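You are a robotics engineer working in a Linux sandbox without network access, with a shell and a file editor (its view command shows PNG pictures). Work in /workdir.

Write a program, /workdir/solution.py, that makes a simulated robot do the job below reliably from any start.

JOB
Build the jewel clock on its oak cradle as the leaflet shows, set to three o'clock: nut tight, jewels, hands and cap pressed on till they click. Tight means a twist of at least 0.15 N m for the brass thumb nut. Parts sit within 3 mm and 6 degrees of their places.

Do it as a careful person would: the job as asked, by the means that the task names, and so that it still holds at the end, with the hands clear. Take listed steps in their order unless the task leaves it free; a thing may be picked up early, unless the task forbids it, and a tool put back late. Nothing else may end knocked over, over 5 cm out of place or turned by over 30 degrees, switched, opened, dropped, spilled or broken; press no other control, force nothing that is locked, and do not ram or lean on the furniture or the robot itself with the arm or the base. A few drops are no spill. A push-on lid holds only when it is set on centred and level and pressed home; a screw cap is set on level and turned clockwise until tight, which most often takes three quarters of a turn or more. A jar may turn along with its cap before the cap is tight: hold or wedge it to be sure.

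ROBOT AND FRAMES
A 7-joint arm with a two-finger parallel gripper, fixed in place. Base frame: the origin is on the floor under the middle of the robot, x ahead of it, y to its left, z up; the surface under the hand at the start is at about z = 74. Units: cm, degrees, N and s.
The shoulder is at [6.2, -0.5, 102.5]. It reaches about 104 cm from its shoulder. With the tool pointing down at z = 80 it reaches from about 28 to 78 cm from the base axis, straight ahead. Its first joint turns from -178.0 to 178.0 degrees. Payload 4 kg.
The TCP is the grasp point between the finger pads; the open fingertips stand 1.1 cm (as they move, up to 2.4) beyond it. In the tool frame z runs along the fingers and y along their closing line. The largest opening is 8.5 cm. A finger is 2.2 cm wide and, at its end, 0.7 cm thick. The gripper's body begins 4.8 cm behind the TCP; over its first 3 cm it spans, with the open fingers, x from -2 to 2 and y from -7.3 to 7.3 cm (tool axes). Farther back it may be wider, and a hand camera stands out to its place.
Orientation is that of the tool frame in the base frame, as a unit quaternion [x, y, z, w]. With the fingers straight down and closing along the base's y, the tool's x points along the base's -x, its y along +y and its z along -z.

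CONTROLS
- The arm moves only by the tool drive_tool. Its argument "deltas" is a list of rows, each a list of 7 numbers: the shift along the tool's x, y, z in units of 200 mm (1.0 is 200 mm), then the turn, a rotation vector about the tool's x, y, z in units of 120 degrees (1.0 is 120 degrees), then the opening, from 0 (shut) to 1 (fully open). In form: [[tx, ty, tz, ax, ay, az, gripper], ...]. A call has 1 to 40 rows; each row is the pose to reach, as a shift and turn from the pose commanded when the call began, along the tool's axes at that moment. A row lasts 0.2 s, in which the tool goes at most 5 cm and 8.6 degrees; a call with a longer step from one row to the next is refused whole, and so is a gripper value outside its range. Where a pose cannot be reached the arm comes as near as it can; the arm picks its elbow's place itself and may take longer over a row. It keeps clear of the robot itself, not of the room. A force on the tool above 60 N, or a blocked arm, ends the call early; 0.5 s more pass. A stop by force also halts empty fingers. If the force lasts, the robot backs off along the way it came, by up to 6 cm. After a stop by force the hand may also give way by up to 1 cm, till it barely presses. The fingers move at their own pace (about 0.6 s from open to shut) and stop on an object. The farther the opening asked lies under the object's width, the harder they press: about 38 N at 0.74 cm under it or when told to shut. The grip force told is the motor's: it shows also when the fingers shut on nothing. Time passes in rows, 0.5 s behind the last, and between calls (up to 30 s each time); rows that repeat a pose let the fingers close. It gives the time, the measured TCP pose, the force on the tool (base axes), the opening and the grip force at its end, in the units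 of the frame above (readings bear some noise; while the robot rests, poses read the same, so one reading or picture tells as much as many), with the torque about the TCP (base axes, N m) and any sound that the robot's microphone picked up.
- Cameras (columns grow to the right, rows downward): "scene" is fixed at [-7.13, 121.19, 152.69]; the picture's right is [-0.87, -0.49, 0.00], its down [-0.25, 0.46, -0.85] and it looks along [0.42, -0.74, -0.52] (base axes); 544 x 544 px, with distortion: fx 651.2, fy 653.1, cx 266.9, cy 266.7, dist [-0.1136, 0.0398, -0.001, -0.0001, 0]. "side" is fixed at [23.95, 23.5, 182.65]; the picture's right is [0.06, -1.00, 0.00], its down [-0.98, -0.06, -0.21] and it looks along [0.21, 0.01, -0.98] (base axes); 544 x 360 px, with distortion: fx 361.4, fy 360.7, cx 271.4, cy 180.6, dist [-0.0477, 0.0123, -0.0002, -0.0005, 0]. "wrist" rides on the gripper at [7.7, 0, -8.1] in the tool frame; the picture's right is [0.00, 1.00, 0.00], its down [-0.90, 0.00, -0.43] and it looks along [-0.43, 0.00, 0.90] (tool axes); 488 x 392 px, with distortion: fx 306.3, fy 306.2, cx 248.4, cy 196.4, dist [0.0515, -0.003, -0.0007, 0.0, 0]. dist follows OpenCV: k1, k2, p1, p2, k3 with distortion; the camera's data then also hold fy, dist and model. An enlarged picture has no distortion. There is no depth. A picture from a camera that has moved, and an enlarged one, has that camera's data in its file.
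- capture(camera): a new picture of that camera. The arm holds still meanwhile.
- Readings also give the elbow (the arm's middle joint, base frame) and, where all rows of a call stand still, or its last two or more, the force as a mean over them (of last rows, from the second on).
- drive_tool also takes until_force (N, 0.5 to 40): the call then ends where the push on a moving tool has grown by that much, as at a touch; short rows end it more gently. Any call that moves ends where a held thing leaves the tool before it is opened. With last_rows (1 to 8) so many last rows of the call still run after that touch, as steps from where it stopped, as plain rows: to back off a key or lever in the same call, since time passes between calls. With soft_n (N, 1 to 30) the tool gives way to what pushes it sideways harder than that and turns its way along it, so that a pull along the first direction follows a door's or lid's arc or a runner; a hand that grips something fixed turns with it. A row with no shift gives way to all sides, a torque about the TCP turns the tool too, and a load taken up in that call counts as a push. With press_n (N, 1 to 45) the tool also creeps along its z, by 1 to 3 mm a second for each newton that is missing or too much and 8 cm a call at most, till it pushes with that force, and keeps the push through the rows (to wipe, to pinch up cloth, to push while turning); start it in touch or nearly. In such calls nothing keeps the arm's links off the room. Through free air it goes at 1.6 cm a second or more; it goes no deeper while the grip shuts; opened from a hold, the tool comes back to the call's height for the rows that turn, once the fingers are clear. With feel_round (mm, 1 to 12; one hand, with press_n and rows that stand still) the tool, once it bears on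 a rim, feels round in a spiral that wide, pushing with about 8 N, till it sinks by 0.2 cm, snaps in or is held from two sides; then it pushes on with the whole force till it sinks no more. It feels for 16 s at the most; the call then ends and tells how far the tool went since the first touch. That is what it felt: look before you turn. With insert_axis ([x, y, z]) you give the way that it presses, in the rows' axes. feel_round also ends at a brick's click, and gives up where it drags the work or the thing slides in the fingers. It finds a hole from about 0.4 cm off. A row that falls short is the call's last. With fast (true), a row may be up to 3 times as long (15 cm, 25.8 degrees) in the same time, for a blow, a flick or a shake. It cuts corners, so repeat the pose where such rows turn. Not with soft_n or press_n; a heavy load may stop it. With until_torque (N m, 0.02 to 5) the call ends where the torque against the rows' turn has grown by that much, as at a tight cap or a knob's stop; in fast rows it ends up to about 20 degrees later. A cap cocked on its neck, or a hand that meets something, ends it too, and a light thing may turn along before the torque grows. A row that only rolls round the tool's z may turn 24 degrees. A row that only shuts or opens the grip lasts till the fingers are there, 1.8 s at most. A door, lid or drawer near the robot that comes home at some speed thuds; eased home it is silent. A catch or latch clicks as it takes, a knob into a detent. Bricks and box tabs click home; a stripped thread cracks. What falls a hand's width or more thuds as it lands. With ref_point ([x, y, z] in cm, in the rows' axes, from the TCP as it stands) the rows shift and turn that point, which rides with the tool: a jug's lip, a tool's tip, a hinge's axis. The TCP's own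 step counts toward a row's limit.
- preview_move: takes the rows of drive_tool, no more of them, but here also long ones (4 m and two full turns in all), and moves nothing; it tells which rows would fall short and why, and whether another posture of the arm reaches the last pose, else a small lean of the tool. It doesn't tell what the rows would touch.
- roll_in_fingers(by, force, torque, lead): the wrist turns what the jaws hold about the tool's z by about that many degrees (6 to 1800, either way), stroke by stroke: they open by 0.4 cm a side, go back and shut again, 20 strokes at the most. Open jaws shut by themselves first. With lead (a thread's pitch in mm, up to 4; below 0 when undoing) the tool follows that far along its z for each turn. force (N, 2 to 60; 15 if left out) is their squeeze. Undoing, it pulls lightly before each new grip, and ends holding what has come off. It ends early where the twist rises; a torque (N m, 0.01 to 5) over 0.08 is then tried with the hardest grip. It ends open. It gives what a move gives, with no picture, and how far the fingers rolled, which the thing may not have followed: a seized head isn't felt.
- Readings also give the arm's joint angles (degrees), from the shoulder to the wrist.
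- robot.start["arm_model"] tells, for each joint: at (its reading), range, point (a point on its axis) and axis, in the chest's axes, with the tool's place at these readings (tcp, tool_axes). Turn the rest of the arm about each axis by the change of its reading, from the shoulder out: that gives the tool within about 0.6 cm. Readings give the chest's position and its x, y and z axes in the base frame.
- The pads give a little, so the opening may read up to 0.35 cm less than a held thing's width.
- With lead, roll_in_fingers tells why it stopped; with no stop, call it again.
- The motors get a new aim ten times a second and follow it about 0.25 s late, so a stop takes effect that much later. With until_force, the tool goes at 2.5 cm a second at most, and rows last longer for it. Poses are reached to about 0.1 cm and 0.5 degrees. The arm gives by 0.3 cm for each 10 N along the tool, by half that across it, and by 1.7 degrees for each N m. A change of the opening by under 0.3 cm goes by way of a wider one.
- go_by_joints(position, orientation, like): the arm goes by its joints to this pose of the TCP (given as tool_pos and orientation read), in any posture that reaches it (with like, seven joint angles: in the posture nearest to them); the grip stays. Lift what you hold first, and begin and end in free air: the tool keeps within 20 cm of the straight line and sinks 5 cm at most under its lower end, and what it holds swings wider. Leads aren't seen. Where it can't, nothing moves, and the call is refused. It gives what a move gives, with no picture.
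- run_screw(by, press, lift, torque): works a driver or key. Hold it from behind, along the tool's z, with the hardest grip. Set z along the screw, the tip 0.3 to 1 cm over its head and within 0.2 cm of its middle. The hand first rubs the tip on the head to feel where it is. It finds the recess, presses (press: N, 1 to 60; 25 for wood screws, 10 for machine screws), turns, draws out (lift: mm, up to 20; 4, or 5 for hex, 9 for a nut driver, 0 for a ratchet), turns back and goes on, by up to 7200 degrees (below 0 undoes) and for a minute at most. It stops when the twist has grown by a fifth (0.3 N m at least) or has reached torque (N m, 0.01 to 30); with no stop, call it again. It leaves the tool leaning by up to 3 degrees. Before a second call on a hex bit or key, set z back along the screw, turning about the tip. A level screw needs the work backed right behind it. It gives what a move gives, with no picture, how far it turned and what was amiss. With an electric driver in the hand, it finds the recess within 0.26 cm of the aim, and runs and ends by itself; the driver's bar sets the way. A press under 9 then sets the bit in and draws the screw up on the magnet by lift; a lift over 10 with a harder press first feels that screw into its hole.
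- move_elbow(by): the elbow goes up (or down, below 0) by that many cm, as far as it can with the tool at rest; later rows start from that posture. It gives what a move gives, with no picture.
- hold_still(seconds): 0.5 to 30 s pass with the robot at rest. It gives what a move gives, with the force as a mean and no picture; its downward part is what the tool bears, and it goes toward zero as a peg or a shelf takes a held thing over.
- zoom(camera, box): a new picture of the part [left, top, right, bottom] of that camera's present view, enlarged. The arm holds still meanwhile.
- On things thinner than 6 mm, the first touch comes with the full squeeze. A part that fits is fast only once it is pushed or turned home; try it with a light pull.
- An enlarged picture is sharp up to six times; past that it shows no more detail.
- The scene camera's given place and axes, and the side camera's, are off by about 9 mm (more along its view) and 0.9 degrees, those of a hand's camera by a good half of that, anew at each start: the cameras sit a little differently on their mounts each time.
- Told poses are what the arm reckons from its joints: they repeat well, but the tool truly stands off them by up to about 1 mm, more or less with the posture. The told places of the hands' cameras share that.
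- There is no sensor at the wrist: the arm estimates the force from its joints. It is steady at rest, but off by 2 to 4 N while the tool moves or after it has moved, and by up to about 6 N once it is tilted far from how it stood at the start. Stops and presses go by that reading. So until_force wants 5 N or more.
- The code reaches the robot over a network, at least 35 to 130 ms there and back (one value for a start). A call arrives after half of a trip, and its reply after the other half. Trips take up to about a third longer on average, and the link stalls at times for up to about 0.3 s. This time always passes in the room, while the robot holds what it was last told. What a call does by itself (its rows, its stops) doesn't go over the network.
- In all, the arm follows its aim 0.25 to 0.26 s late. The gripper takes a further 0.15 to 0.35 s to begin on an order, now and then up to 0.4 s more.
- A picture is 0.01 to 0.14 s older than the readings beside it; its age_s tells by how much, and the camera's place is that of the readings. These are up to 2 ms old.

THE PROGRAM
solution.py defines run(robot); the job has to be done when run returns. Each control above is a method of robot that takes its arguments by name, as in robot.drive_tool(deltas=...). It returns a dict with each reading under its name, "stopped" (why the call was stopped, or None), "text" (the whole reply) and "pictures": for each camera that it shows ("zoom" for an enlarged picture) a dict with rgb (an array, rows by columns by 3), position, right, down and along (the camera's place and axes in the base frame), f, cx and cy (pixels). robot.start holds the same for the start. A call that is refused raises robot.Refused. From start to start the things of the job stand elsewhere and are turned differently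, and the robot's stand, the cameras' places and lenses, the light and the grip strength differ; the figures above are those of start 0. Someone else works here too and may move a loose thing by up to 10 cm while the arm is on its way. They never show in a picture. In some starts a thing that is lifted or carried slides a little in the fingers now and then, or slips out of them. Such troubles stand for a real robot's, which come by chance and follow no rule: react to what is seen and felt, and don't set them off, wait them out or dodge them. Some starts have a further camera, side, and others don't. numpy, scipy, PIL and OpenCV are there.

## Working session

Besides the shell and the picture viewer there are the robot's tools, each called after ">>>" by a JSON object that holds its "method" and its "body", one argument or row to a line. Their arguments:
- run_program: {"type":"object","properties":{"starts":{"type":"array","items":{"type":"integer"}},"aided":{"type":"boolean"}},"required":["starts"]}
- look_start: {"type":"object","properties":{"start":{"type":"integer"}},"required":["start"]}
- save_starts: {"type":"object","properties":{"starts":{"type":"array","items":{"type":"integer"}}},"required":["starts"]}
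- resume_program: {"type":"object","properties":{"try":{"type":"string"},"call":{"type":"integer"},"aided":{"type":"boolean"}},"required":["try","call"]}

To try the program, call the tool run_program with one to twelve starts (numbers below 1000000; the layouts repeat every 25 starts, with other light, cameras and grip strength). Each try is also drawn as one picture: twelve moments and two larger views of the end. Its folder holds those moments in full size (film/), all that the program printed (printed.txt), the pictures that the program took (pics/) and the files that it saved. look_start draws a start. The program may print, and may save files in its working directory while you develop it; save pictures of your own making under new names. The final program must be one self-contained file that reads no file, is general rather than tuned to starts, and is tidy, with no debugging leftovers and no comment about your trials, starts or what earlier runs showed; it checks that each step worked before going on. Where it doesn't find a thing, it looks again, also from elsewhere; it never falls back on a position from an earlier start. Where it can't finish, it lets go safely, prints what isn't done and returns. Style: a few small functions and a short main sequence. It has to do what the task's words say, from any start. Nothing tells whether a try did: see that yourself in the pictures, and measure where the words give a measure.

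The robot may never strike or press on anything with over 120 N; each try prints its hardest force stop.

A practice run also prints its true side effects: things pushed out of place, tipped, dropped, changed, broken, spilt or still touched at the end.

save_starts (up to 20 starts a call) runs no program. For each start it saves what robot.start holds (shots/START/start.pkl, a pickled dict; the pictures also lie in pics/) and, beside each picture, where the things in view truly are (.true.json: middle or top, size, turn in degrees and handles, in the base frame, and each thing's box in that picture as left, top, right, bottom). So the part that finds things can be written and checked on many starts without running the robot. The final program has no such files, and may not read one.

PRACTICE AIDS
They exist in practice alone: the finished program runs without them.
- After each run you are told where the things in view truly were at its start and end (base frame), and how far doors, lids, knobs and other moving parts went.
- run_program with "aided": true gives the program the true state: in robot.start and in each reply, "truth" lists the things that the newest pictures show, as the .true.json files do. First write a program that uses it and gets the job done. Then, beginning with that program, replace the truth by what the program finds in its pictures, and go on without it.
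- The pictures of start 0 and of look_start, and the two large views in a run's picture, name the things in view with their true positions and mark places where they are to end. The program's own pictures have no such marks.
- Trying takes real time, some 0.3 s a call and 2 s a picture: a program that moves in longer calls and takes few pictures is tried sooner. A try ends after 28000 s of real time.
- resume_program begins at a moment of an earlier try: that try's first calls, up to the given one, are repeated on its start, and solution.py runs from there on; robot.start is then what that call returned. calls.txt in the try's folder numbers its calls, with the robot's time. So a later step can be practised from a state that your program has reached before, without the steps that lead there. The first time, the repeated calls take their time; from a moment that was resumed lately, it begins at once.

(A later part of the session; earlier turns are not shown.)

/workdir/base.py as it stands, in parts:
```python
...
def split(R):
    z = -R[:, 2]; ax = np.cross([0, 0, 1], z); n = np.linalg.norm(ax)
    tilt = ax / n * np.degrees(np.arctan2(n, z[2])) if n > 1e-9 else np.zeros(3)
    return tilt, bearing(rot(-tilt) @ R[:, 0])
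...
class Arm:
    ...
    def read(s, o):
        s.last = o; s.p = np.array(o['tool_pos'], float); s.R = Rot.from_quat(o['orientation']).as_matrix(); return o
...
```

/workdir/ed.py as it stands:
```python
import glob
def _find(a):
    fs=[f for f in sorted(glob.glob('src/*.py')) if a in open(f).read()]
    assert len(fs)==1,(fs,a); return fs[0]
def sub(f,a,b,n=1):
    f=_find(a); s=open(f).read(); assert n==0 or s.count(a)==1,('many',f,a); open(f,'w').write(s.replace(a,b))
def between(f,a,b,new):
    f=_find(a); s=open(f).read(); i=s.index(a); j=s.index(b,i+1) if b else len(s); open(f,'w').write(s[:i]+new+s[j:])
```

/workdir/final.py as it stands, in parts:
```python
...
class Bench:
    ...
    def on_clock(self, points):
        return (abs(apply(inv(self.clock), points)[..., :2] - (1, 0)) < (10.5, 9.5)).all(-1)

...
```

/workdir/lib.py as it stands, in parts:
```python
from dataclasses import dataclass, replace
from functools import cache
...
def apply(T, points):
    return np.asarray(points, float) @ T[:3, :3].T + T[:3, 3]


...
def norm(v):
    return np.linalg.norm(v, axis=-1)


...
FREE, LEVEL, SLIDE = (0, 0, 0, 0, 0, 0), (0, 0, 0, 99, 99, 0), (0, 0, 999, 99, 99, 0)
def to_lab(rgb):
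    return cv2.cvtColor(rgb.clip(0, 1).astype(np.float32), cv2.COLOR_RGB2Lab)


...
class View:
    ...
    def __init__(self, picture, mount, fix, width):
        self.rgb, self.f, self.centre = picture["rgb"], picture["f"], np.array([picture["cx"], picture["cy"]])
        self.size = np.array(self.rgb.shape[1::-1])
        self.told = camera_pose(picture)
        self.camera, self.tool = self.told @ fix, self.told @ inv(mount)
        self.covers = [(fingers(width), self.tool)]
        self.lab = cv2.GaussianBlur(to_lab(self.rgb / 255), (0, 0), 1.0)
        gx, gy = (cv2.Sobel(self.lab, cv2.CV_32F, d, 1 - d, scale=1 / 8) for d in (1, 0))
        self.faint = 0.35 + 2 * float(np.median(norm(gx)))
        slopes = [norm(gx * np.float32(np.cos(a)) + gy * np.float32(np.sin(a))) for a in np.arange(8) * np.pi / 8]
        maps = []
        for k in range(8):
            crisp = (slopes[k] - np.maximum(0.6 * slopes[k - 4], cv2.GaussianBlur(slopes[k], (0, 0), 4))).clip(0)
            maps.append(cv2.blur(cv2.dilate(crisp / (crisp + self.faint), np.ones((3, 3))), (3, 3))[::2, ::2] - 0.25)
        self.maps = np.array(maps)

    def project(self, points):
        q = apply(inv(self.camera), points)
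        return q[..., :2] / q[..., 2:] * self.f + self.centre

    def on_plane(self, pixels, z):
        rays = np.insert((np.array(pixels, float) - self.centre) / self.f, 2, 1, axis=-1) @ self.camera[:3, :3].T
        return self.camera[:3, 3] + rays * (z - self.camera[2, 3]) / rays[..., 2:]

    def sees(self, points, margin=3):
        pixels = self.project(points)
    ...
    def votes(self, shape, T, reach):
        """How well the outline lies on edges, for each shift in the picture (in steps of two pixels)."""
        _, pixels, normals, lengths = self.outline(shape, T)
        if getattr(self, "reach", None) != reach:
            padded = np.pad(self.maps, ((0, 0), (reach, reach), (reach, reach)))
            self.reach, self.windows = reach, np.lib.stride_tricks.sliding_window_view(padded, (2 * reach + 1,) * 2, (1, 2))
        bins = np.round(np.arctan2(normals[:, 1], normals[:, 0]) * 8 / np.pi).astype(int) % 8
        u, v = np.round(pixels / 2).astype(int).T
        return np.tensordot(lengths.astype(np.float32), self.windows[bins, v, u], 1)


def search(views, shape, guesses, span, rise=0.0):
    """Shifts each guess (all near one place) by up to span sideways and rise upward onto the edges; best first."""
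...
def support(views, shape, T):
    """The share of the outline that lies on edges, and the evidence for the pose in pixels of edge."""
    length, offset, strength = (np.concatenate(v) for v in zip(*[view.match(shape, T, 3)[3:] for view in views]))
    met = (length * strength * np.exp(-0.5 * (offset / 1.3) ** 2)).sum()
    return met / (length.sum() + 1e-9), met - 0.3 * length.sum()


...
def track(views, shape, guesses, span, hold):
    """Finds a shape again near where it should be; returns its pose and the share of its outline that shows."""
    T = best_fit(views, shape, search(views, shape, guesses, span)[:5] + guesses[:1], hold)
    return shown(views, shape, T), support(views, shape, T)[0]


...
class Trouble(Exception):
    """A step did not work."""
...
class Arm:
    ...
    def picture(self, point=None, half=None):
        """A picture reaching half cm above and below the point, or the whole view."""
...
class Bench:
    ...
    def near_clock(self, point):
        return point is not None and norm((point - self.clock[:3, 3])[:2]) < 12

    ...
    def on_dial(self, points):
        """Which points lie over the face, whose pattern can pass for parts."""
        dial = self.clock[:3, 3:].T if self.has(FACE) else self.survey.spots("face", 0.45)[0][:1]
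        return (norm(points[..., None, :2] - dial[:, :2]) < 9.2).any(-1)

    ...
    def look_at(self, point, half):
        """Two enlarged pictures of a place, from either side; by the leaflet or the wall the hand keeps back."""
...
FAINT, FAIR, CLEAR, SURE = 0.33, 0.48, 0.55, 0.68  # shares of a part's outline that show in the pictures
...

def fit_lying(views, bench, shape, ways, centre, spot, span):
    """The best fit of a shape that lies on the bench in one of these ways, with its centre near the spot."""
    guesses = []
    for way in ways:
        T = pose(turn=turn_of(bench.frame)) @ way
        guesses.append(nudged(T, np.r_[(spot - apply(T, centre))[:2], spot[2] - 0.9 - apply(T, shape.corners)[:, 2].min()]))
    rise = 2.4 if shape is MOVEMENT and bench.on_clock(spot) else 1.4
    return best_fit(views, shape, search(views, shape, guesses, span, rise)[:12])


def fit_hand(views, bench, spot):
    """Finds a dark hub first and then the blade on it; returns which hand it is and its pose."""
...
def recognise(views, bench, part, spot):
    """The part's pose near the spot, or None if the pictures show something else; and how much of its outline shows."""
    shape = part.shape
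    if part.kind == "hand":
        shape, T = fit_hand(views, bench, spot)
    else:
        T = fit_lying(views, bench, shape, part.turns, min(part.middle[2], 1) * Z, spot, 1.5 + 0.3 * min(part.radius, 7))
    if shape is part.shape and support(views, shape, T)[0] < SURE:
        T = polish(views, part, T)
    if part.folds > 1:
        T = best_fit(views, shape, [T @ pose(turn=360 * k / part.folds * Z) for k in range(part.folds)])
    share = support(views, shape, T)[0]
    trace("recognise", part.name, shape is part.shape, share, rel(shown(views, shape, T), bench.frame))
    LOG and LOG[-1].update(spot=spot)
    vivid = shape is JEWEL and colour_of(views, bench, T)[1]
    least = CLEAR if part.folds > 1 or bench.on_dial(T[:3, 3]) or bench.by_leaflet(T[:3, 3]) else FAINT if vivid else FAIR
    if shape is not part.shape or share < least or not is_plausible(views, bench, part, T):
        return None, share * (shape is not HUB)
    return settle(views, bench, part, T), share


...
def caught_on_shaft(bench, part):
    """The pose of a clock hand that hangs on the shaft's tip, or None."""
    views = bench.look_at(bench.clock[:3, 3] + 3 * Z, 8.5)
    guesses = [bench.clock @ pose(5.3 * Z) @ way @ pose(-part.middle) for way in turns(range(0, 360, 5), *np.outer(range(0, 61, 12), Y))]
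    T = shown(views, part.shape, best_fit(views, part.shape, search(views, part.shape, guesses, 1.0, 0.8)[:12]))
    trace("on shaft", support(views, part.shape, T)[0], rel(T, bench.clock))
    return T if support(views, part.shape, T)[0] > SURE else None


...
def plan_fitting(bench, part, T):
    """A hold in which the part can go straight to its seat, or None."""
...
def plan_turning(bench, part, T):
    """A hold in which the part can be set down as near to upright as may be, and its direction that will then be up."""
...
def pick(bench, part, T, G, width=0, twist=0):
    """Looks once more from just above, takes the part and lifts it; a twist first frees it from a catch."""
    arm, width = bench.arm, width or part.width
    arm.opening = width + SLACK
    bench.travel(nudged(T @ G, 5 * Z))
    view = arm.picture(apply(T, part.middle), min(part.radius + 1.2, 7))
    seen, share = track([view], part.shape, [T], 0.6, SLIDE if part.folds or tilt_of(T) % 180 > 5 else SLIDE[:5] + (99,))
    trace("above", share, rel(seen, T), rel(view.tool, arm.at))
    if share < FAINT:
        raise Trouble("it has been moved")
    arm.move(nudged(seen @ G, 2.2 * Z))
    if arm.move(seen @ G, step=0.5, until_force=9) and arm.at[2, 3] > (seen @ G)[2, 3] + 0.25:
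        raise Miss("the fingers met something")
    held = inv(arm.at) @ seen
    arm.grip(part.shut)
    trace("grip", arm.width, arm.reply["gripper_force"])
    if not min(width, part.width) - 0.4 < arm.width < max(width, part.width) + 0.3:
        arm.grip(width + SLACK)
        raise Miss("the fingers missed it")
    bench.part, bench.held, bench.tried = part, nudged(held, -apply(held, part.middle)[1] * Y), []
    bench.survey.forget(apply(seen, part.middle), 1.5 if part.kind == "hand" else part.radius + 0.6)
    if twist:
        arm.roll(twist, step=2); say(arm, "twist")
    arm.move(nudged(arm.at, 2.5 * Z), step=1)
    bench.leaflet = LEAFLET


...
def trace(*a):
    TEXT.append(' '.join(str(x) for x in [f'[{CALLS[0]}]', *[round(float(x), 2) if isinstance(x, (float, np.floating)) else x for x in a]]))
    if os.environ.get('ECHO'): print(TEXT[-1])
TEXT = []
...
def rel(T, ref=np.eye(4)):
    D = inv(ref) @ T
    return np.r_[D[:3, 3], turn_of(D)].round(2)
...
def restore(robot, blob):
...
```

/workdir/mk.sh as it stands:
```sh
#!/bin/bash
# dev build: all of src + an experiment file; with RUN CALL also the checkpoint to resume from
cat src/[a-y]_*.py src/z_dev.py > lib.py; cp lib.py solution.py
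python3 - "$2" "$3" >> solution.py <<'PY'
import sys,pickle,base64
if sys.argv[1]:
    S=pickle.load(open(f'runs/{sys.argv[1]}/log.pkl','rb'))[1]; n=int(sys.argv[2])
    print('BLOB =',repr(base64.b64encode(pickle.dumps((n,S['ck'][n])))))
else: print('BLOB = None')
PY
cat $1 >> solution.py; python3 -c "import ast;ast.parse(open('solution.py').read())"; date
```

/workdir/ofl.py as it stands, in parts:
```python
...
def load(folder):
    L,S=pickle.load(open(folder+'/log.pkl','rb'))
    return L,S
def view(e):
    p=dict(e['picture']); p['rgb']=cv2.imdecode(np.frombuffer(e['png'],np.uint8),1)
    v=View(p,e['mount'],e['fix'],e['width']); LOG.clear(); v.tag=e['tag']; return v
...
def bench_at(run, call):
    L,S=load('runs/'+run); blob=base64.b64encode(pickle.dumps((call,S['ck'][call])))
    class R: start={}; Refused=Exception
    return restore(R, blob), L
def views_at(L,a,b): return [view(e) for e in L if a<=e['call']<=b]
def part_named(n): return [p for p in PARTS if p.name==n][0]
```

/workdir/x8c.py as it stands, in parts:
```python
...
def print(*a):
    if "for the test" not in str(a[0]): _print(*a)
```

View /workdir/v/show.png

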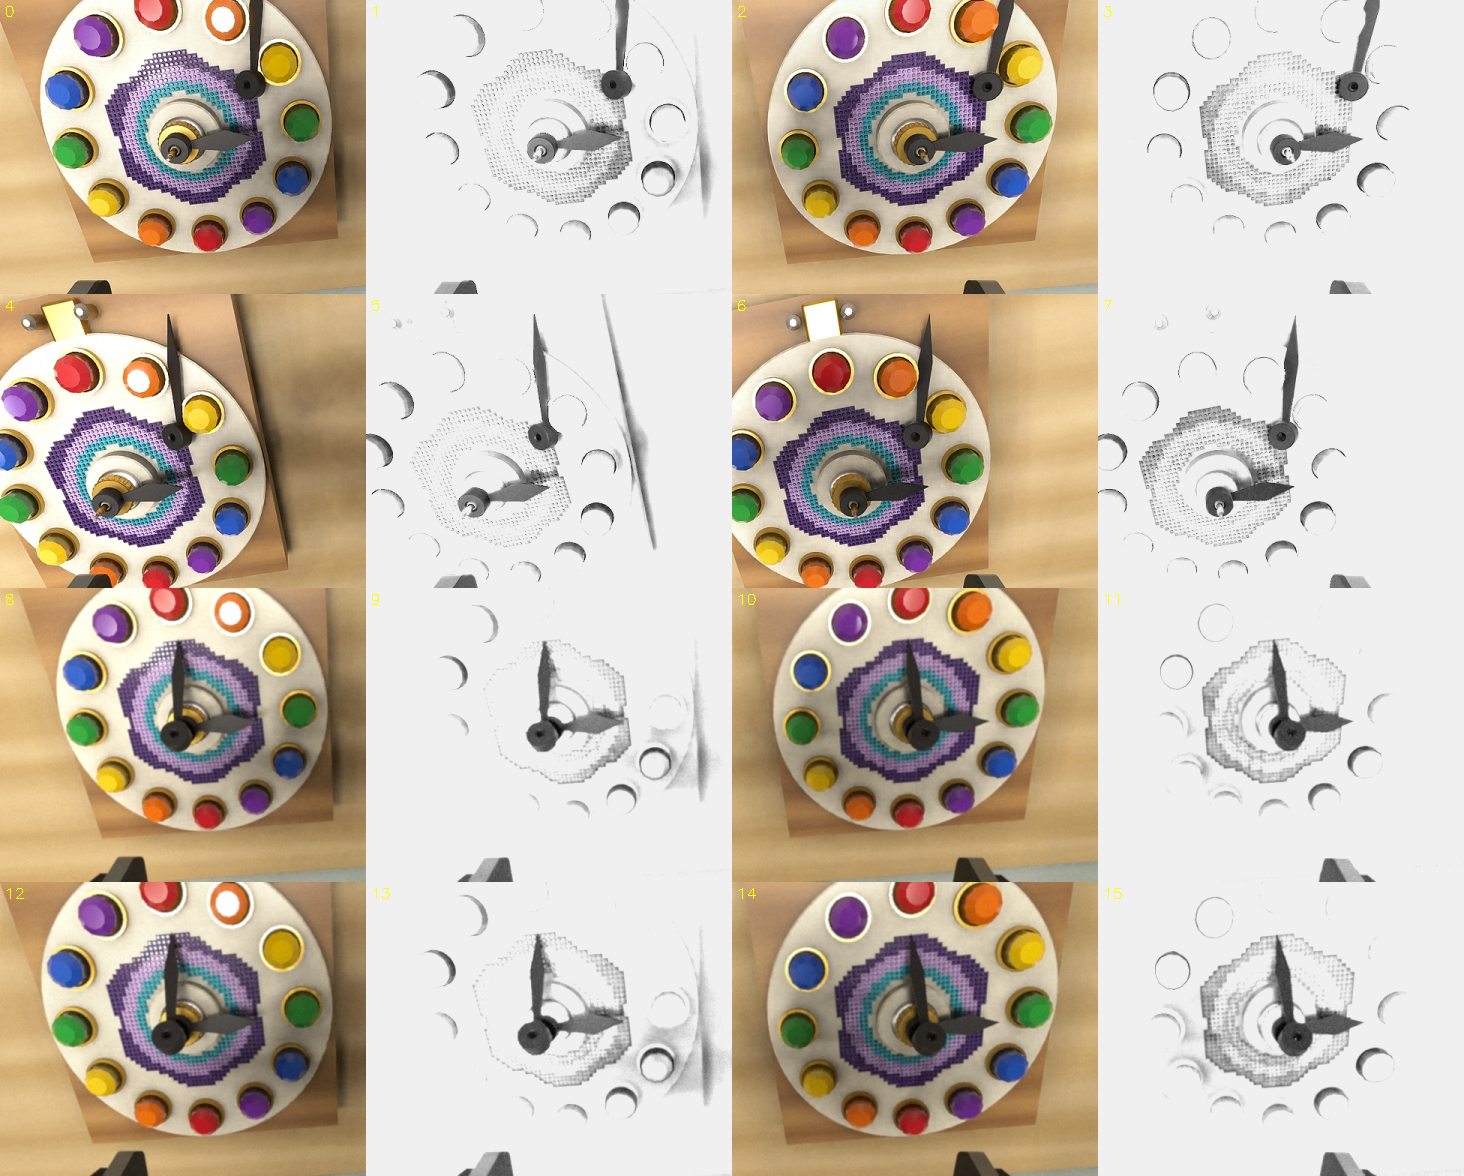

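```bash
cd /workdir && head -20 src/a_geo.py && python3 - <<'E'
from ed import *
sub('','''        self.lab = cv2.GaussianBlur(to_lab(self.rgb / 255), (0, 0), 1.0)
        gx, gy = (cv2.Sobel(self.lab, cv2.CV_32F, d, 1 - d, scale=1 / 8) for d in (1, 0))
        self.faint = 0.35 + 2 * float(np.median(norm(gx)))
''','''        self.find_edges(to_lab(self.rgb / 255), 0.35)

    def find_edges(self, lab, faint):
        """Maps the edges in eight directions; a slope of faint per pixel, over the grain, counts half."""
        self.lab, self.reach, self.windows = cv2.GaussianBlur(lab, (0, 0), 1.0), None, None
        gx, gy = (cv2.Sobel(self.lab, cv2.CV_32F, d, 1 - d, scale=1 / 8) for d in (1, 0))
        self.faint = faint + 2 * float(np.median(norm(gx)))
''')
sub('','''        self.maps = np.array(maps)

''','''        self.maps = np.array(maps)

    def blacks(self, gains):
        """A copy in which only what is dark and without colour has edges: a clock hand, but not the dial under it."""
        lab, other = to_lab(self.rgb * gains), copy(self)
        other.find_edges(np.minimum(lab[..., 0] + 2 * norm(lab[..., 1:]), TOP)[..., None] * np.float32([1, 0, 0]), FNT)
        return other

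''')
sub('','''        if getattr(self, "reach", None) != reach:''','''        if self.reach != reach:''')
sub('','''    def on_plane(self, pixels, z):
        rays = np.insert((np.array(pixels, float) - self.centre) / self.f, 2, 1, axis=-1) @ self.camera[:3, :3].T
        return self.camera[:3, 3] + rays * (z - self.camera[2, 3]) / rays[..., 2:]

''','')
sub('','''    if part.kind == "hand":
        shape, T = fit_hand(views, bench, spot)''','''    if part.kind == "hand":
        views = [view.blacks(bench.survey.gains) for view in views] if bench.on_dial(spot) else views
        shape, T = fit_hand(views, bench, spot)''')
sub('','''    views = bench.look_at(bench.clock[:3, 3] + 3 * Z, 8.5)
''','''    views = [view.blacks(bench.survey.gains) for view in bench.look_at(bench.clock[:3, 3] + 3 * Z, 8.5)]
''')
sub('','from dataclasses import','from copy import copy\nfrom dataclasses import')
E
grep -n "on_plane" src/*.py; ./mk.sh x0.py; cat > t34.py <<'E'
from ofl import *
import lib, sys, time
from multiprocessing import Pool
def job(a):
    lib.TOP, lib.FNT = a; out=[str(a)]
    for run,ck,kind,spans in [('036_start38',795,'shaft',[(825,828),(912,915)]),('036_start38',795,'spot',[(829,832),(839,842),(853,856),(916,919),(916,924)]),('036_start44',649,'shaft',[(679,682)]),('036_start44',649,'spot',[(683,686),(697,700)])]:
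        b,L=bench_at(run,ck); p=b.todo[0]
        for x,y in spans:
            V=views_at(L,x,y); TEXT.clear()
            if kind=='shaft':
                b.look_at=lambda *k: V; T=caught_on_shaft(b,p)
            else:
                spot=[e['spot'] for e in L if x<=e['call']<=y and 'spot' in e][-1]; T,s=recognise(V,b,p,spot)
            out.append(f'{run} {x} {T is not None} '+' | '.join(TEXT))
    return '\n'.join(out)
with Pool(2) as P: print('\n'.join(P.map(job,[(65,2.0),(55,1.5),(75,3.0),(65,1.0)],1)))
E
time python3 t34.py
```

```text
from dataclasses import dataclass, replace
from functools import cache
from itertools import product

import cv2
import numpy as np
from scipy.optimize import least_squares
from scipy.spatial import ConvexHull, cKDTree
from scipy.spatial.transform import Rotation

# ---------------------------------------------------------------- poses

X, Y, Z = np.eye(3)


def pose(at=(0, 0, 0), turn=(0, 0, 0)):
    """4x4 pose from a place (cm) and a rotation vector (degrees)."""
    T = np.eye(4)
    T[:3, :3] = Rotation.from_rotvec(np.array(turn, float), degrees=True).as_matrix()
    T[:3, 3] = at
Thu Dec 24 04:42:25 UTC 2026
(65, 2.0)
036_start38 825 False [795] on shaft 0.36 [   0.17    0.25    4.02   39.69   16.85 -116.91]
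036_start38 912 False [795] on shaft 0.34 [   0.04    0.12    4.11    2.93   23.33 -105.77]
036_start38 829 True [795] hub 0.62 [0.43 0.43] | [795] recognise minute hand True 0.73 [  2.75  -4.63   0.93 -25.72   4.76  -9.35]
036_start38 839 False [795] hub 0.6 [0.5  0.48] | [795] recognise minute hand True 0.57 [   7.25   -0.24    1.59  -40.6  -167.95   17.33]
036_start38 853 False [795] hub 0.36 [0.4  0.89] | [795] recognise minute hand False 0.4 [   6.33   -4.9     0.08    5.77 -109.42  127.15]
036_start38 916 True [795] hub 0.6 [0.4  0.43] | [795] recognise minute hand True 0.73 [  2.73  -4.6    0.92 -25.41   4.45  -9.41]
036_start38 916 True [795] hub 0.59 [0.4  0.42 0.45 0.67] | [795] recognise minute hand True 0.64 [  2.76  -4.6    0.97 -24.72   4.86  -9.39]
036_start44 679 False [649] on shaft 0.58 [-0.14  0.03  4.79  4.43 40.19 -1.76]
036_start44 683 False [649] hub 0.49 [0.47 0.47] | [649] recognise minute hand True 0.49 [   6.86   -0.16    1.05  -21.44  -27.56 -145.34]
036_start44 697 False [649] hub 0.42 [1.29 0.46] | [649] recognise minute hand False 0.39 [  0.8   -0.94   2.39 -96.43   2.98  21.61]
(55, 1.5)
036_start38 825 False [795] on shaft 0.36 [   0.65    0.01    4.68   46.52   39.09 -105.57]
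036_start38 912 False [795] on shaft 0.33 [   0.04    0.14    4.04    4.85   23.39 -106.65]
036_start38 829 True [795] hub 0.65 [0.51 0.51] | [795] recognise minute hand True 0.72 [  2.75  -4.64   0.94 -26.38   5.03  -9.18]
036_start38 839 False [795] hub 0.6 [0.5  0.48] | [795] recognise minute hand True 0.57 [   7.25   -0.24    1.59  -40.6  -167.95   17.33]
036_start38 853 False [795] hub 0.34 [0.46 0.9 ] | [795] recognise minute hand False 0.42 [   6.46   -4.95    0.09    3.1  -107.59  129.4 ]
036_start38 916 True [795] hub 0.63 [0.47 0.5 ] | [795] recognise minute hand True 0.73 [  2.73  -4.6    0.9  -24.54   4.11  -9.52]
036_start38 916 True [795] hub 0.61 [0.47 0.49 0.53 0.8 ] | [795] recognise minute hand True 0.63 [  2.75  -4.61   0.97 -25.04   4.98  -9.26]
036_start44 679 False [649] on shaft 0.59 [-0.15  0.03  4.76  4.43 40.04 -1.72]
036_start44 683 False [649] hub 0.49 [0.47 0.47] | [649] recognise minute hand True 0.49 [   6.86   -0.16    1.05  -21.44  -27.56 -145.34]
036_start44 697 False [649] hub 0.42 [1.13 0.48] | [649] recognise minute hand False 0.38 [  0.83  -0.95   2.41 -97.21   2.13  21.99]
(75, 3.0)
036_start38 825 False [795] on shaft 0.35 [   0.75   -0.26    4.77   64.7    18.72 -138.2 ]
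036_start38 912 False [795] on shaft 0.32 [   0.48   -0.22    4.53   42.48   20.89 -124.25]
036_start38 829 True [795] hub 0.56 [0.37 0.38] | [795] recognise minute hand True 0.69 [  2.75  -4.63   0.93 -25.36   4.72  -9.39]
036_start38 839 False [795] hub 0.6 [0.5  0.48] | [795] recognise minute hand True 0.57 [   7.25   -0.24    1.59  -40.6  -167.95   17.33]
036_start38 853 False [795] hub 0.33 [1.   0.73] | [795] recognise minute hand False 0.33 [  4.82  -4.45   1.93  67.92  60.53 -76.24]
036_start38 916 True [795] hub 0.54 [0.35 0.37] | [795] recognise minute hand True 0.69 [  2.74  -4.6    0.93 -25.27   4.56  -9.4 ]
036_start38 916 True [795] hub 0.53 [0.35 0.36 0.39 0.58] | [795] recognise minute hand True 0.6 [  2.76  -4.6    0.96 -24.53   4.79  -9.42]
036_start44 679 False [649] on shaft 0.53 [-0.13  0.03  4.83  3.82 40.3  -1.46]
036_start44 683 False [649] hub 0.49 [0.47 0.47] | [649] recognise minute hand True 0.49 [   6.86   -0.16    1.05  -21.44  -27.56 -145.34]
036_start44 697 False [649] hub 0.36 [1.37 0.39] | [649] recognise minute hand False 0.35 [  0.84  -0.97   2.44 -96.26   3.03  22.68]
(65, 1.0)
036_start38 825 False [795] on shaft 0.43 [   0.07    0.1     4.05   13.8    -2.54 -108.07]
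036_start38 912 False [795] on shaft 0.44 [   0.01    0.13    3.92   20.11    3.03 -108.75]
036_start38 829 True [795] hub 0.72 [0.43 0.44] | [795] recognise minute hand True 0.79 [  2.75  -4.63   0.93 -25.05   4.73  -9.43]
036_start38 839 False [795] hub 0.6 [0.5  0.48] | [795] recognise minute hand True 0.57 [   7.25   -0.24    1.59  -40.6  -167.95   17.33]
036_start38 853 False [795] hub 0.41 [0.41 0.84] | [795] recognise minute hand False 0.43 [   6.29   -4.89    0.21    6.54 -111.7   124.09]
036_start38 916 True [795] hub 0.68 [0.4  0.43] | [795] recognise minute hand True 0.78 [  2.73  -4.6    0.91 -24.37   4.35  -9.51]
036_start38 916 True [795] hub 0.68 [0.4  0.42 0.46 0.67] | [795] recognise minute hand True 0.71 [  2.75  -4.6    0.96 -25.05   4.79  -9.4 ]
036_start44 679 False [649] on shaft 0.66 [-0.13  0.03  4.8   4.21 40.38 -1.72]
036_start44 683 False [649] hub 0.49 [0.47 0.47] | [649] recognise minute hand True 0.49 [   6.86   -0.16    1.05  -21.44  -27.56 -145.34]
036_start44 697 False [649] hub 0.47 [0.39 0.26] | [649] recognise minute hand False 0.57 [   0.01    0.01    3.11  129.02 -122.49    7.89]
real	0m56.939s
user	1m50.187s
sys	0m0.642s
```

```bash
cd /workdir && python3 - <<'E'
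from ed import *
sub('','TOP)[..., None] * np.float32([1, 0, 0]), FNT)','65)[..., None] * np.float32([1, 0, 0]), 1.2)')
sub('','''        views = [view.blacks(bench.survey.gains) for view in views] if bench.on_dial(spot) else views
        shape, T = fit_hand(views, bench, spot)''','''        views = suited(views, bench, part, spot)
        shape, T = fit_hand(views, bench, spot)''')
sub('','''    views = [view.blacks(bench.survey.gains) for view in bench.look_at(bench.clock[:3, 3] + 3 * Z, 8.5)]
''','''    views = suited(bench.look_at(bench.clock[:3, 3] + 3 * Z, 8.5), bench, part, bench.clock[:3, 3])
''')
sub('','''    return T if support(views, part.shape, T)[0] > SURE else None''','''    return T if support(views, part.shape, T)[0] > CLEAR else None''')
sub('','''def fit_lying(''','''def suited(views, bench, part, point):
    """Over the clock's busy pattern, a clock hand is sought by its blackness alone."""
    return [view.blacks(bench.survey.gains) for view in views] if part.kind == "hand" and bench.near_clock(point) else views


def fit_lying(''')
sub('','''    view = arm.picture(apply(T, part.middle), min(part.radius + 1.2, 7))
    seen, share = track([view], part.shape,''','''    views = suited([arm.picture(apply(T, part.middle), min(part.radius + 1.2, 7))], bench, part, T[:3, 3])
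    seen, share = track(views, part.shape,''')
sub('','''rel(view.tool, arm.at))
    if share < FAINT:
        raise Trouble("it has been moved")''','''rel(views[0].tool, arm.at))
    if share < FAINT:
        raise Trouble("it has been moved")''')
E
./mk.sh x0.py; cat > t34.py <<'E'
from ofl import *
import lib, sys, time
def plan(b,p,T):
    h=plan_fitting(b,p,T)
    if h is None: plan_turning(b,p,T)
for run,ck,kind,spans in [('036_start38',795,'shaft',[(825,828),(912,915)]),('036_start38',795,'spot',[(829,832),(839,842),(862,865),(916,919)]),('036_start44',649,'shaft',[(679,682)]),('036_start44',649,'spot',[(683,686),(697,700)])]:
    b,L=bench_at(run,ck); p=b.todo[0]
    for x,y in spans:
        V=views_at(L,x,y); TEXT.clear()
        if kind=='shaft':
            b.look_at=lambda *k: V; T=caught_on_shaft(b,p)
        else:
            spot=[e['spot'] for e in L if x<=e['call']<=y and 'spot' in e][-1]; T,s=recognise(V,b,p,spot)
        if T is not None:
            plan(b,p,T)
            if run.endswith('38'):
                W=views_at(L,925,926)
                for WW in (W,suited(W,b,p,T[:3,3])):
                    seen,sh=track(WW,p.shape,[T],0.6,SLIDE); trace('above',sh,rel(seen,T))
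        print(f'{run} {x} {T is not None} '+' | '.join(TEXT))
E
python3 t34.py; grep -l "on shaft" runs/03*/trace.txt; grep "on shaft" runs/03*/trace.txt
```

```text
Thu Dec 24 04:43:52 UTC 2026
036_start38 825 False [795] on shaft 0.4 [   0.07    0.1     4.04   14.19   -2.35 -108.17]
036_start38 912 False [795] on shaft 0.41 [   0.06    0.1     4.04   12.4    -4.24 -107.75]
036_start38 829 True [795] hub 0.7 [0.43 0.43] | [795] recognise minute hand True 0.78 [  2.75  -4.63   0.93 -25.67   4.77  -9.35] | [795] hold none | [795] hold 1.68 1.45 [np.float64(279.2243316885057), -35] -9.69 -82.41 | [795] above 0.68 [ 0.04 -0.07 -0.03 -0.   -0.03  0.06] | [795] above 0.51 [-0.01 -0.01 -0.01  0.03  0.26 -0.52]
036_start38 839 False [795] hub 0.35 [1. 1.] | [795] recognise minute hand False 0.35 [   8.14   -0.06    0.85 -100.6     1.46  149.14]
036_start38 862 False [795] hub 0.4 [1. 1.] | [795] recognise minute hand False 0.4 [   8.1    -0.05    0.85   96.27    2.88 -150.24]
036_start38 916 True [795] hub 0.67 [0.4  0.43] | [795] recognise minute hand True 0.77 [  2.73  -4.6    0.92 -25.44   4.48  -9.41] | [795] hold none | [795] hold 1.68 1.32 [np.float64(279.78829595727046), -30] -4.97 -81.8 | [795] above 0.68 [ 0.07 -0.11 -0.05 -0.01 -0.13  0.28] | [795] above 0.5 [ 0.02 -0.04 -0.02  0.02  0.22 -0.45]
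036_start44 679 True [649] on shaft 0.64 [-0.13  0.03  4.79  4.54 40.33 -1.86] | [649] hold 2.96 2.69 [-22.5, 30] -9.34 -16.04
036_start44 683 False [649] hub 0.21 [1. 1.] | [649] recognise minute hand False 0.21 [   7.73   -0.08    0.43   99.39    0.59 -149.68]
036_start44 697 False [649] hub 0.44 [0.39 0.26] | [649] recognise minute hand False 0.55 [   0.01    0.01    3.11  129.06 -122.36    8.08]
runs/036_start38/trace.txt
runs/036_start40/trace.txt
runs/036_start43/trace.txt
runs/036_start44/trace.txt
runs/036_start49/trace.txt
runs/036_start38/trace.txt:[716] on shaft 0.64 [-0.98 -0.07  5.04 -9.45 11.2  93.5 ]
runs/036_start38/trace.txt:[828] on shaft 0.6 [ -0.85   0.5    5.22 -11.07  33.67  33.9 ]
runs/036_start38/trace.txt:[915] on shaft 0.58 [ -0.89   0.39   5.5  -12.98  33.77  35.15]
runs/036_start38/trace.txt:[947] on shaft 0.59 [ -0.87   0.48   5.3  -10.68  34.43  34.39]
runs/036_start40/trace.txt:[764] on shaft 0.54 [ -0.81  -0.09   5.61   0.52   5.93 -31.16]
runs/036_start40/trace.txt:[825] on shaft 0.51 [ -1.2   -0.25   5.28 -21.46  32.55  62.71]
runs/036_start43/trace.txt:[606] on shaft 0.58 [-0.85  0.49  4.93  2.21  1.71 34.17]
runs/036_start44/trace.txt:[628] on shaft 0.45 [-0.68 -0.1   5.49 -5.26 -2.58 26.08]
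runs/036_start44/trace.txt:[682] on shaft 0.66 [-0.12  0.01  4.88  2.48 40.37 -0.76]
runs/036_start49/trace.txt:[682] on shaft 0.61 [ -0.83  -0.84   5.33   2.17  22.74 -28.4 ]
```

```bash
cd /workdir && cat > t35.py <<'E'
from ofl import *
for run,call in [('036_start38',716),('036_start38',947),('036_start40',764),('036_start40',825),('036_start43',606),('036_start44',628),('036_start49',682)]:
    L,S=load('runs/'+run); ck=max(c for c in S['ck'] if c<=call); b,L=bench_at(run,ck); p=b.todo[0]
    V=views_at(L,call-3,call)[-2:]; TEXT.clear(); b.look_at=lambda *k: V; T=caught_on_shaft(b,p); print(run,call,p.name,len(V),T is not None,TEXT)
# hand recognitions near the clock
import re
for run in sorted(glob.glob('runs/03[3-6]_*')):
    L,S=load(run); first=None
    if 'ck' not in S: continue
    lines=[l for l in open(run+'/trace.txt').read().split('\n') if l]
    for i,l in enumerate(lines):
        t=l.split(); call=int(t[0][1:-1])
        if t[1]=='try': first=call
        if t[1]!='recognise' or 'hand' not in l: continue
        m=re.search(r'recognise (.*) (True|False) ([\d.]+) \[(.*)\]',l); p=part_named(m[1]); v=np.array(m[4].split(),float)
        nx=[x.split()[1] for x in lines[i+1:i+5] if x.split()[1] not in('colour','hub')]
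        if norm(v[:2])>13 or not (nx and nx[0]=='hold'): continue
        ck=max(c for c in S['ck'] if c<=call)
        class R: start={}; Refused=Exception
        b=restore(R,base64.b64encode(pickle.dumps((ck,S['ck'][ck]))))
        es=[e for e in L if first<e['call']<=call]; spot=[e['spot'] for e in es if 'spot' in e][-1]
        TEXT.clear(); T,share=recognise([view(e) for e in es],b,p,spot)
        print(run,l[:110],'\n      ->',T is not None,TEXT[-1])
E
time python3 t35.py
```

```text
036_start38 716 hour hand 2 False ['[675] on shaft 0.29 [  -0.8    -0.07    5.52   40.58   21.12 -116.55]']
036_start38 947 minute hand 2 False ['[795] on shaft 0.43 [  -0.05    0.18    4.01    3.84   19.17 -106.68]']
036_start40 764 hour hand 2 False ['[723] on shaft 0.28 [  -0.83   -0.14    5.27   68.46    4.24 -157.22]']
036_start40 825 minute hand 2 False ['[788] on shaft 0.39 [   0.15   -0.93    5.01   15.88   13.56 -141.07]']
036_start43 606 hour hand 2 False ['[574] on shaft 0.29 [ -0.99  -0.24   5.21 -65.09  32.45 116.09]']
036_start44 628 hour hand 2 False ['[596] on shaft 0.27 [ -0.93  -0.02   5.42 -69.75  35.51 117.19]']
036_start49 682 hour hand 2 False ['[641] on shaft 0.15 [ -0.61  -0.62   5.56 -80.42  20.19 135.99]']
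runs/033_start33 [655] recognise minute hand True 0.47 [   6.58   -0.05    0.82  -41.49   -3.4  -173.47] 
      -> False [608] recognise minute hand False 0.04 [ 8.12  0.88  0.04 -4.23 98.27  4.12]
runs/033_start33 [680] recognise minute hand True 0.84 [  1.82   3.82   0.75   3.48  -2.7  -63.17] 
      -> True [608] recognise minute hand True 0.73 [  1.84   3.82   0.68   5.7   -5.4  -62.87]
runs/033_start54 [630] recognise hour hand True 0.89 [  2.38 -12.43  -2.57   0.07   2.05 146.16] 
      -> True [584] recognise hour hand True 0.89 [  2.38 -12.43  -2.57   0.16   2.12 146.14]
runs/033_start56 [819] recognise minute hand True 0.49 [  7.     0.16   2.07 -37.32 165.48 -20.92] 
      -> False [771] recognise minute hand False 0.21 [  7.67  -0.19   0.47 -74.12  17.11 134.08]
runs/036_start38 [778] recognise hour hand True 0.79 [  2.19   2.73   0.73   0.93  -3.68 -70.66] 
      -> True [675] recognise hour hand True 0.79 [  2.19   2.75   0.75   1.09  -3.1  -70.89]
runs/036_start38 [924] recognise minute hand True 0.63 [   2.91   -4.16    1.97 -131.62 -116.98   11.08] 
      -> True [795] recognise minute hand True 0.69 [  2.75  -4.6    0.96 -25.     4.83  -9.39]
runs/036_start40 [834] recognise minute hand True 0.75 [ -6.63  -7.2    0.31   9.44 -18.25  45.38] 
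      -> True [788] recognise minute hand True 0.63 [ -6.62  -7.19   0.23  11.94 -17.73  45.66]
runs/036_start43 [610] recognise hour hand True 0.8 [  1.78  -3.19   0.7    2.93  -2.38 -84.88] 
      -> True [574] recognise hour hand True 0.79 [  1.79  -3.18   0.68   4.26  -3.11 -85.28]
runs/036_start44 [632] recognise hour hand True 0.84 [  -0.35  -11.77   -2.57    3.03   -1.75 -116.7 ] 
      -> True [596] recognise hour hand True 0.66 [  -0.32  -11.77   -2.6     7.45   -6.73 -117.72]
real	0m32.422s
user	0m34.034s
sys	0m0.892s
```

```bash
cd /workdir && python3 - <<'E'
from ed import *
sub('','if part.kind == "hand" and bench.near_clock(point) else views','if part.kind == "hand" and bench.on_clock(point) else views')
E
python3 fin.py && python3 -m pyflakes final.py 2>/dev/null; python3 - <<'E'
import ast,re,collections
s=open('/workdir/final.py').read(); t=ast.parse(s)
names=[n.name for n in ast.walk(t) if isinstance(n,(ast.FunctionDef,ast.ClassDef))]
names+=[x.id for n in t.body if isinstance(n,ast.Assign) for tg in n.targets for x in ast.walk(tg) if isinstance(x,ast.Name)]
names+=[n.attr for n in ast.walk(t) if isinstance(n,ast.Attribute) and isinstance(n.ctx,ast.Store)]
print([n for n in set(names) if len(re.findall(r'\b'+n+r'\b',s))<2])
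for f in ast.walk(t):
    if isinstance(f,ast.FunctionDef):
        st={x.id for x in ast.walk(f) if isinstance(x,ast.Name) and isinstance(x.ctx,ast.Store)}|{a.arg for a in f.args.args}
        ld={x.id for x in ast.walk(f) if isinstance(x,ast.Name) and isinstance(x.ctx,ast.Load)}
        if st-ld-{'_','self'}: print(f.name,st-ld)
print(collections.Counter(len(l)//10*10 for l in s.split('\n') if len(l)>119))
E
cat src/a_geo.py src/b_models.py | sed -n 20,200p; cp -r src old/src_038; ./mk.sh x0.py
```

```text
1616 lines; longest 145
['run']
Counter({120: 43, 130: 12, 140: 1})
    T[:3, :3] = Rotation.from_rotvec(np.array(turn, float), degrees=True).as_matrix()
    T[:3, 3] = at
    return T


def turn_of(T):
    return Rotation.from_matrix(T[:3, :3]).as_rotvec(degrees=True)


def inv(T):
    return np.linalg.inv(T)


def apply(T, points):
    return np.asarray(points, float) @ T[:3, :3].T + T[:3, 3]


def nudged(T, shift=(0, 0, 0), turn=(0, 0, 0)):
    """T turned about its own origin and shifted, both along the base's axes."""
    out = pose(turn=turn) @ T
    out[:3, 3] = T[:3, 3] + shift
    return out


def norm(v):
    return np.linalg.norm(v, axis=-1)


def unit(v):
    return v / (norm(v)[..., None] + 1e-12)


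def wrap(angle):
    return (angle + 180) % 360 - 180


def bearing(v):
    return np.degrees(np.arctan2(v[1], v[0]))


def toward(angle):
    return np.array([np.cos(np.radians(angle)), np.sin(np.radians(angle)), 0])


def swing(a, b):
    """The shortest rotation vector that takes direction a to direction b."""
    axis = np.cross(a, b)
    return unit(axis) * np.degrees(np.arctan2(norm(axis), np.dot(a, b)))


# ---------------------------------------------------------------- shapes

def lathe(*profile, at=(0, 0), sides=24):
    """Rings of a round, convex piece from (radius, height) pairs."""
    circle = np.array([toward(360 * k / sides) for k in range(sides)])
    return np.array([circle * r + (*at, z) for r, z in profile])


def prism(corners, *heights):
    return np.array([[(x, y, z) for x, y in corners] for z in heights], float)


def block(x0, x1, y0, y1, *heights):
    return prism([(x0, y0), (x1, y0), (x1, y1), (x0, y1)], *heights)


class Shape:
    """Convex pieces, each a stack of rings; a piece of one ring is a drawn line, such as a hole's rim."""

    def __init__(self, *pieces, step=0.15):
        self.hulls = [np.unique(ConvexHull(p.reshape(-1, 3)).equations.round(5), axis=0)
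                      for p in pieces if len(p) > 1]
        self.corners = np.concatenate([p.reshape(-1, 3) for p in pieces])
        rows = []
        for piece in pieces:
            for ring in piece:
                rows += [(a, b, 0 * Z, 0 * Z) for a, b in zip(ring, np.roll(ring, -1, 0))]
            for low, high in zip(piece, piece[1:]):
                normal = np.cross(np.roll(low, -1, 0) - low, high - low) * (len(low) > 12)
                rows += zip(low, high, normal, np.roll(normal, 1, 0))
        samples = []
        for a, b, left, right in rows:
            n = max(1, round(norm(b - a) / step))
            samples += [(a + (b - a) * (k + 0.5) / n, (b - a) / n, left, right) for k in range(n)]
        self.points, self.spans, self.left, self.right = np.array(samples).transpose(1, 0, 2)

    def hides(self, points, eye, margin=-0.005):
        """Which points are hidden from the eye, all in the shape's own frame."""
        hidden = np.zeros(len(points), bool)
        for planes in self.hulls:
            start = points @ planes[:, :3].T + planes[:, 3] - margin
            rate = (eye - points) @ planes[:, :3].T + 1e-12
            cross = -start / rate
            hidden |= np.where(rate < 0, cross, 0).max(1).clip(0) < np.where(rate > 0, cross, 1).min(1)
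        return hidden

    def edges(self, eye):
        """Points on the creases and outlines seen from the eye, and the piece of edge that each stands for."""
        sight = eye - self.points
        keep = (self.left * sight).sum(1) * (self.right * sight).sum(1) <= 0
        keep[keep] = ~self.hides(self.points[keep], eye)
        return self.points[keep], self.spans[keep]


# ---------------------------------------------------------------- the kit (cm; x is twelve o'clock)

NOTCHED = [(-2.86, -2.86), (2.86, -2.86), (2.86, -0.9), (4.65, -0.9), (4.65, 0.9), (2.86, 0.9), (2.86, 2.86), (-2.86, 2.86)]
POCKET = Shape(prism(NOTCHED, 0))
RIM = block(-9.2, 11.2, -9.2, 9.2, 0)
CRADLE = Shape(prism(NOTCHED, 0), RIM, step=0.4)
BOARD_Z, BENCH_Z, TABLE_EDGE, WALL = -2.6, -3.5, -20.5, -58  # in the cradle's frame
LEAFLET = 18.9  # the nearest that its foot stands

SOCKETS = [7.07 * toward(-30 * hour) + 0.6 * Z for hour in range(12)]
SHAFT = [lathe((0.4, -0.35), (0.4, 2.68), (0.3, 2.78), sides=16), lathe((0.275, 2.78), (0.275, 3.77), sides=16),
         lathe((0.19, 3.77), (0.19, 4.65), sides=16), lathe((0.12, 4.65), (0.12, 5.18), sides=16)]
BOSS = lathe((2.22, 0.62), (2.2, 1.61))
BARE_SHAFT = Shape(block(-2.8, 2.8, -2.8, 2.8, -0.45, -0.4), *SHAFT)
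SHAFT_IN_POCKET = Shape(prism(NOTCHED, 0), *SHAFT)
SHAFT_IN_BOSS = Shape(BOSS, *SHAFT)

MOVEMENT = Shape(block(-2.8, 2.8, -2.8, 2.8, 0.15, 1.6), *[piece + 2 * Z for piece in SHAFT],
                 lathe((0.77, 0.56), at=(3.66, 0)), lathe((0.4, 0.56), at=(3.66, 0)), step=0.3)
DIAL = [lathe((8.97, 0.6), sides=72), BOSS, lathe((0.44, 1.62)), block(8.97, 10.8, -1, 1, 0.5),
        *[lathe((r, 1.07), at=c[:2]) for c in SOCKETS for r in (1.085, 1.29)]]
FACE = Shape(*DIAL, step=0.4)
FACE_ON_CRADLE = Shape(*DIAL, RIM, step=0.4)
RING = Shape(lathe((1.2, 0), (1.2, 0.38)), lathe((0.5, 0)), lathe((0.5, 0.4)))
WASHER = Shape(lathe((1.4, 0), (1.4, 0.31), (0.5, 0.42)), lathe((0.5, 0)))
NUT = Shape(lathe((1.19, 0), (1.19, 0.8)), lathe((0.5, 0)), lathe((0.5, 0.8)))
JEWEL = Shape(lathe((0.87, 0), (0.985, 0.15), (0.985, 1.24), (0.59, 1.7)))
CAP = Shape(lathe((0.675, 0), (0.675, 0.55), (0.675, 0.97), (0.35, 1.28)))


def clock_hand(hole, widest, half_width, length):
    blade = [(0.7, -0.23), (widest, -half_width), (length, 0), (widest, half_width), (0.7, 0.23)]
    return Shape(lathe((0.79, 0), (0.79, 0.84)), lathe((hole, 0)), lathe((hole, 0.86)), prism(blade, 0.07))


HUB = Shape(lathe((0.79, 0), (0.79, 0.84)), lathe((0.31, 0)), lathe((0.31, 0.86)))
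HOUR = clock_hand(0.36, 2.8, 0.63, 4.6)
MINUTE = clock_hand(0.27, 4.1, 0.44, 6.7)


def fingertip(width):
    """How far the fingertips stand beyond the TCP at this opening."""
    return np.sqrt(32.7 - (width / 2 - 0.55) ** 2) - 3.29


def fingers(width):
    tip, y = fingertip(width), width / 2
    parts = [(1.15, y - 0.03, y + 0.8, tip + 0.05), (1.2, y + 0.7, y + 1.7, tip - 1.5), (1.9, y - 0.03, y + 4, tip - 3.6)]
    return Shape(*[block(-x, x, s * near, s * far, -6, end) for x, near, far, end in parts for s in (1, -1)], step=9)
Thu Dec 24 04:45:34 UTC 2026
```

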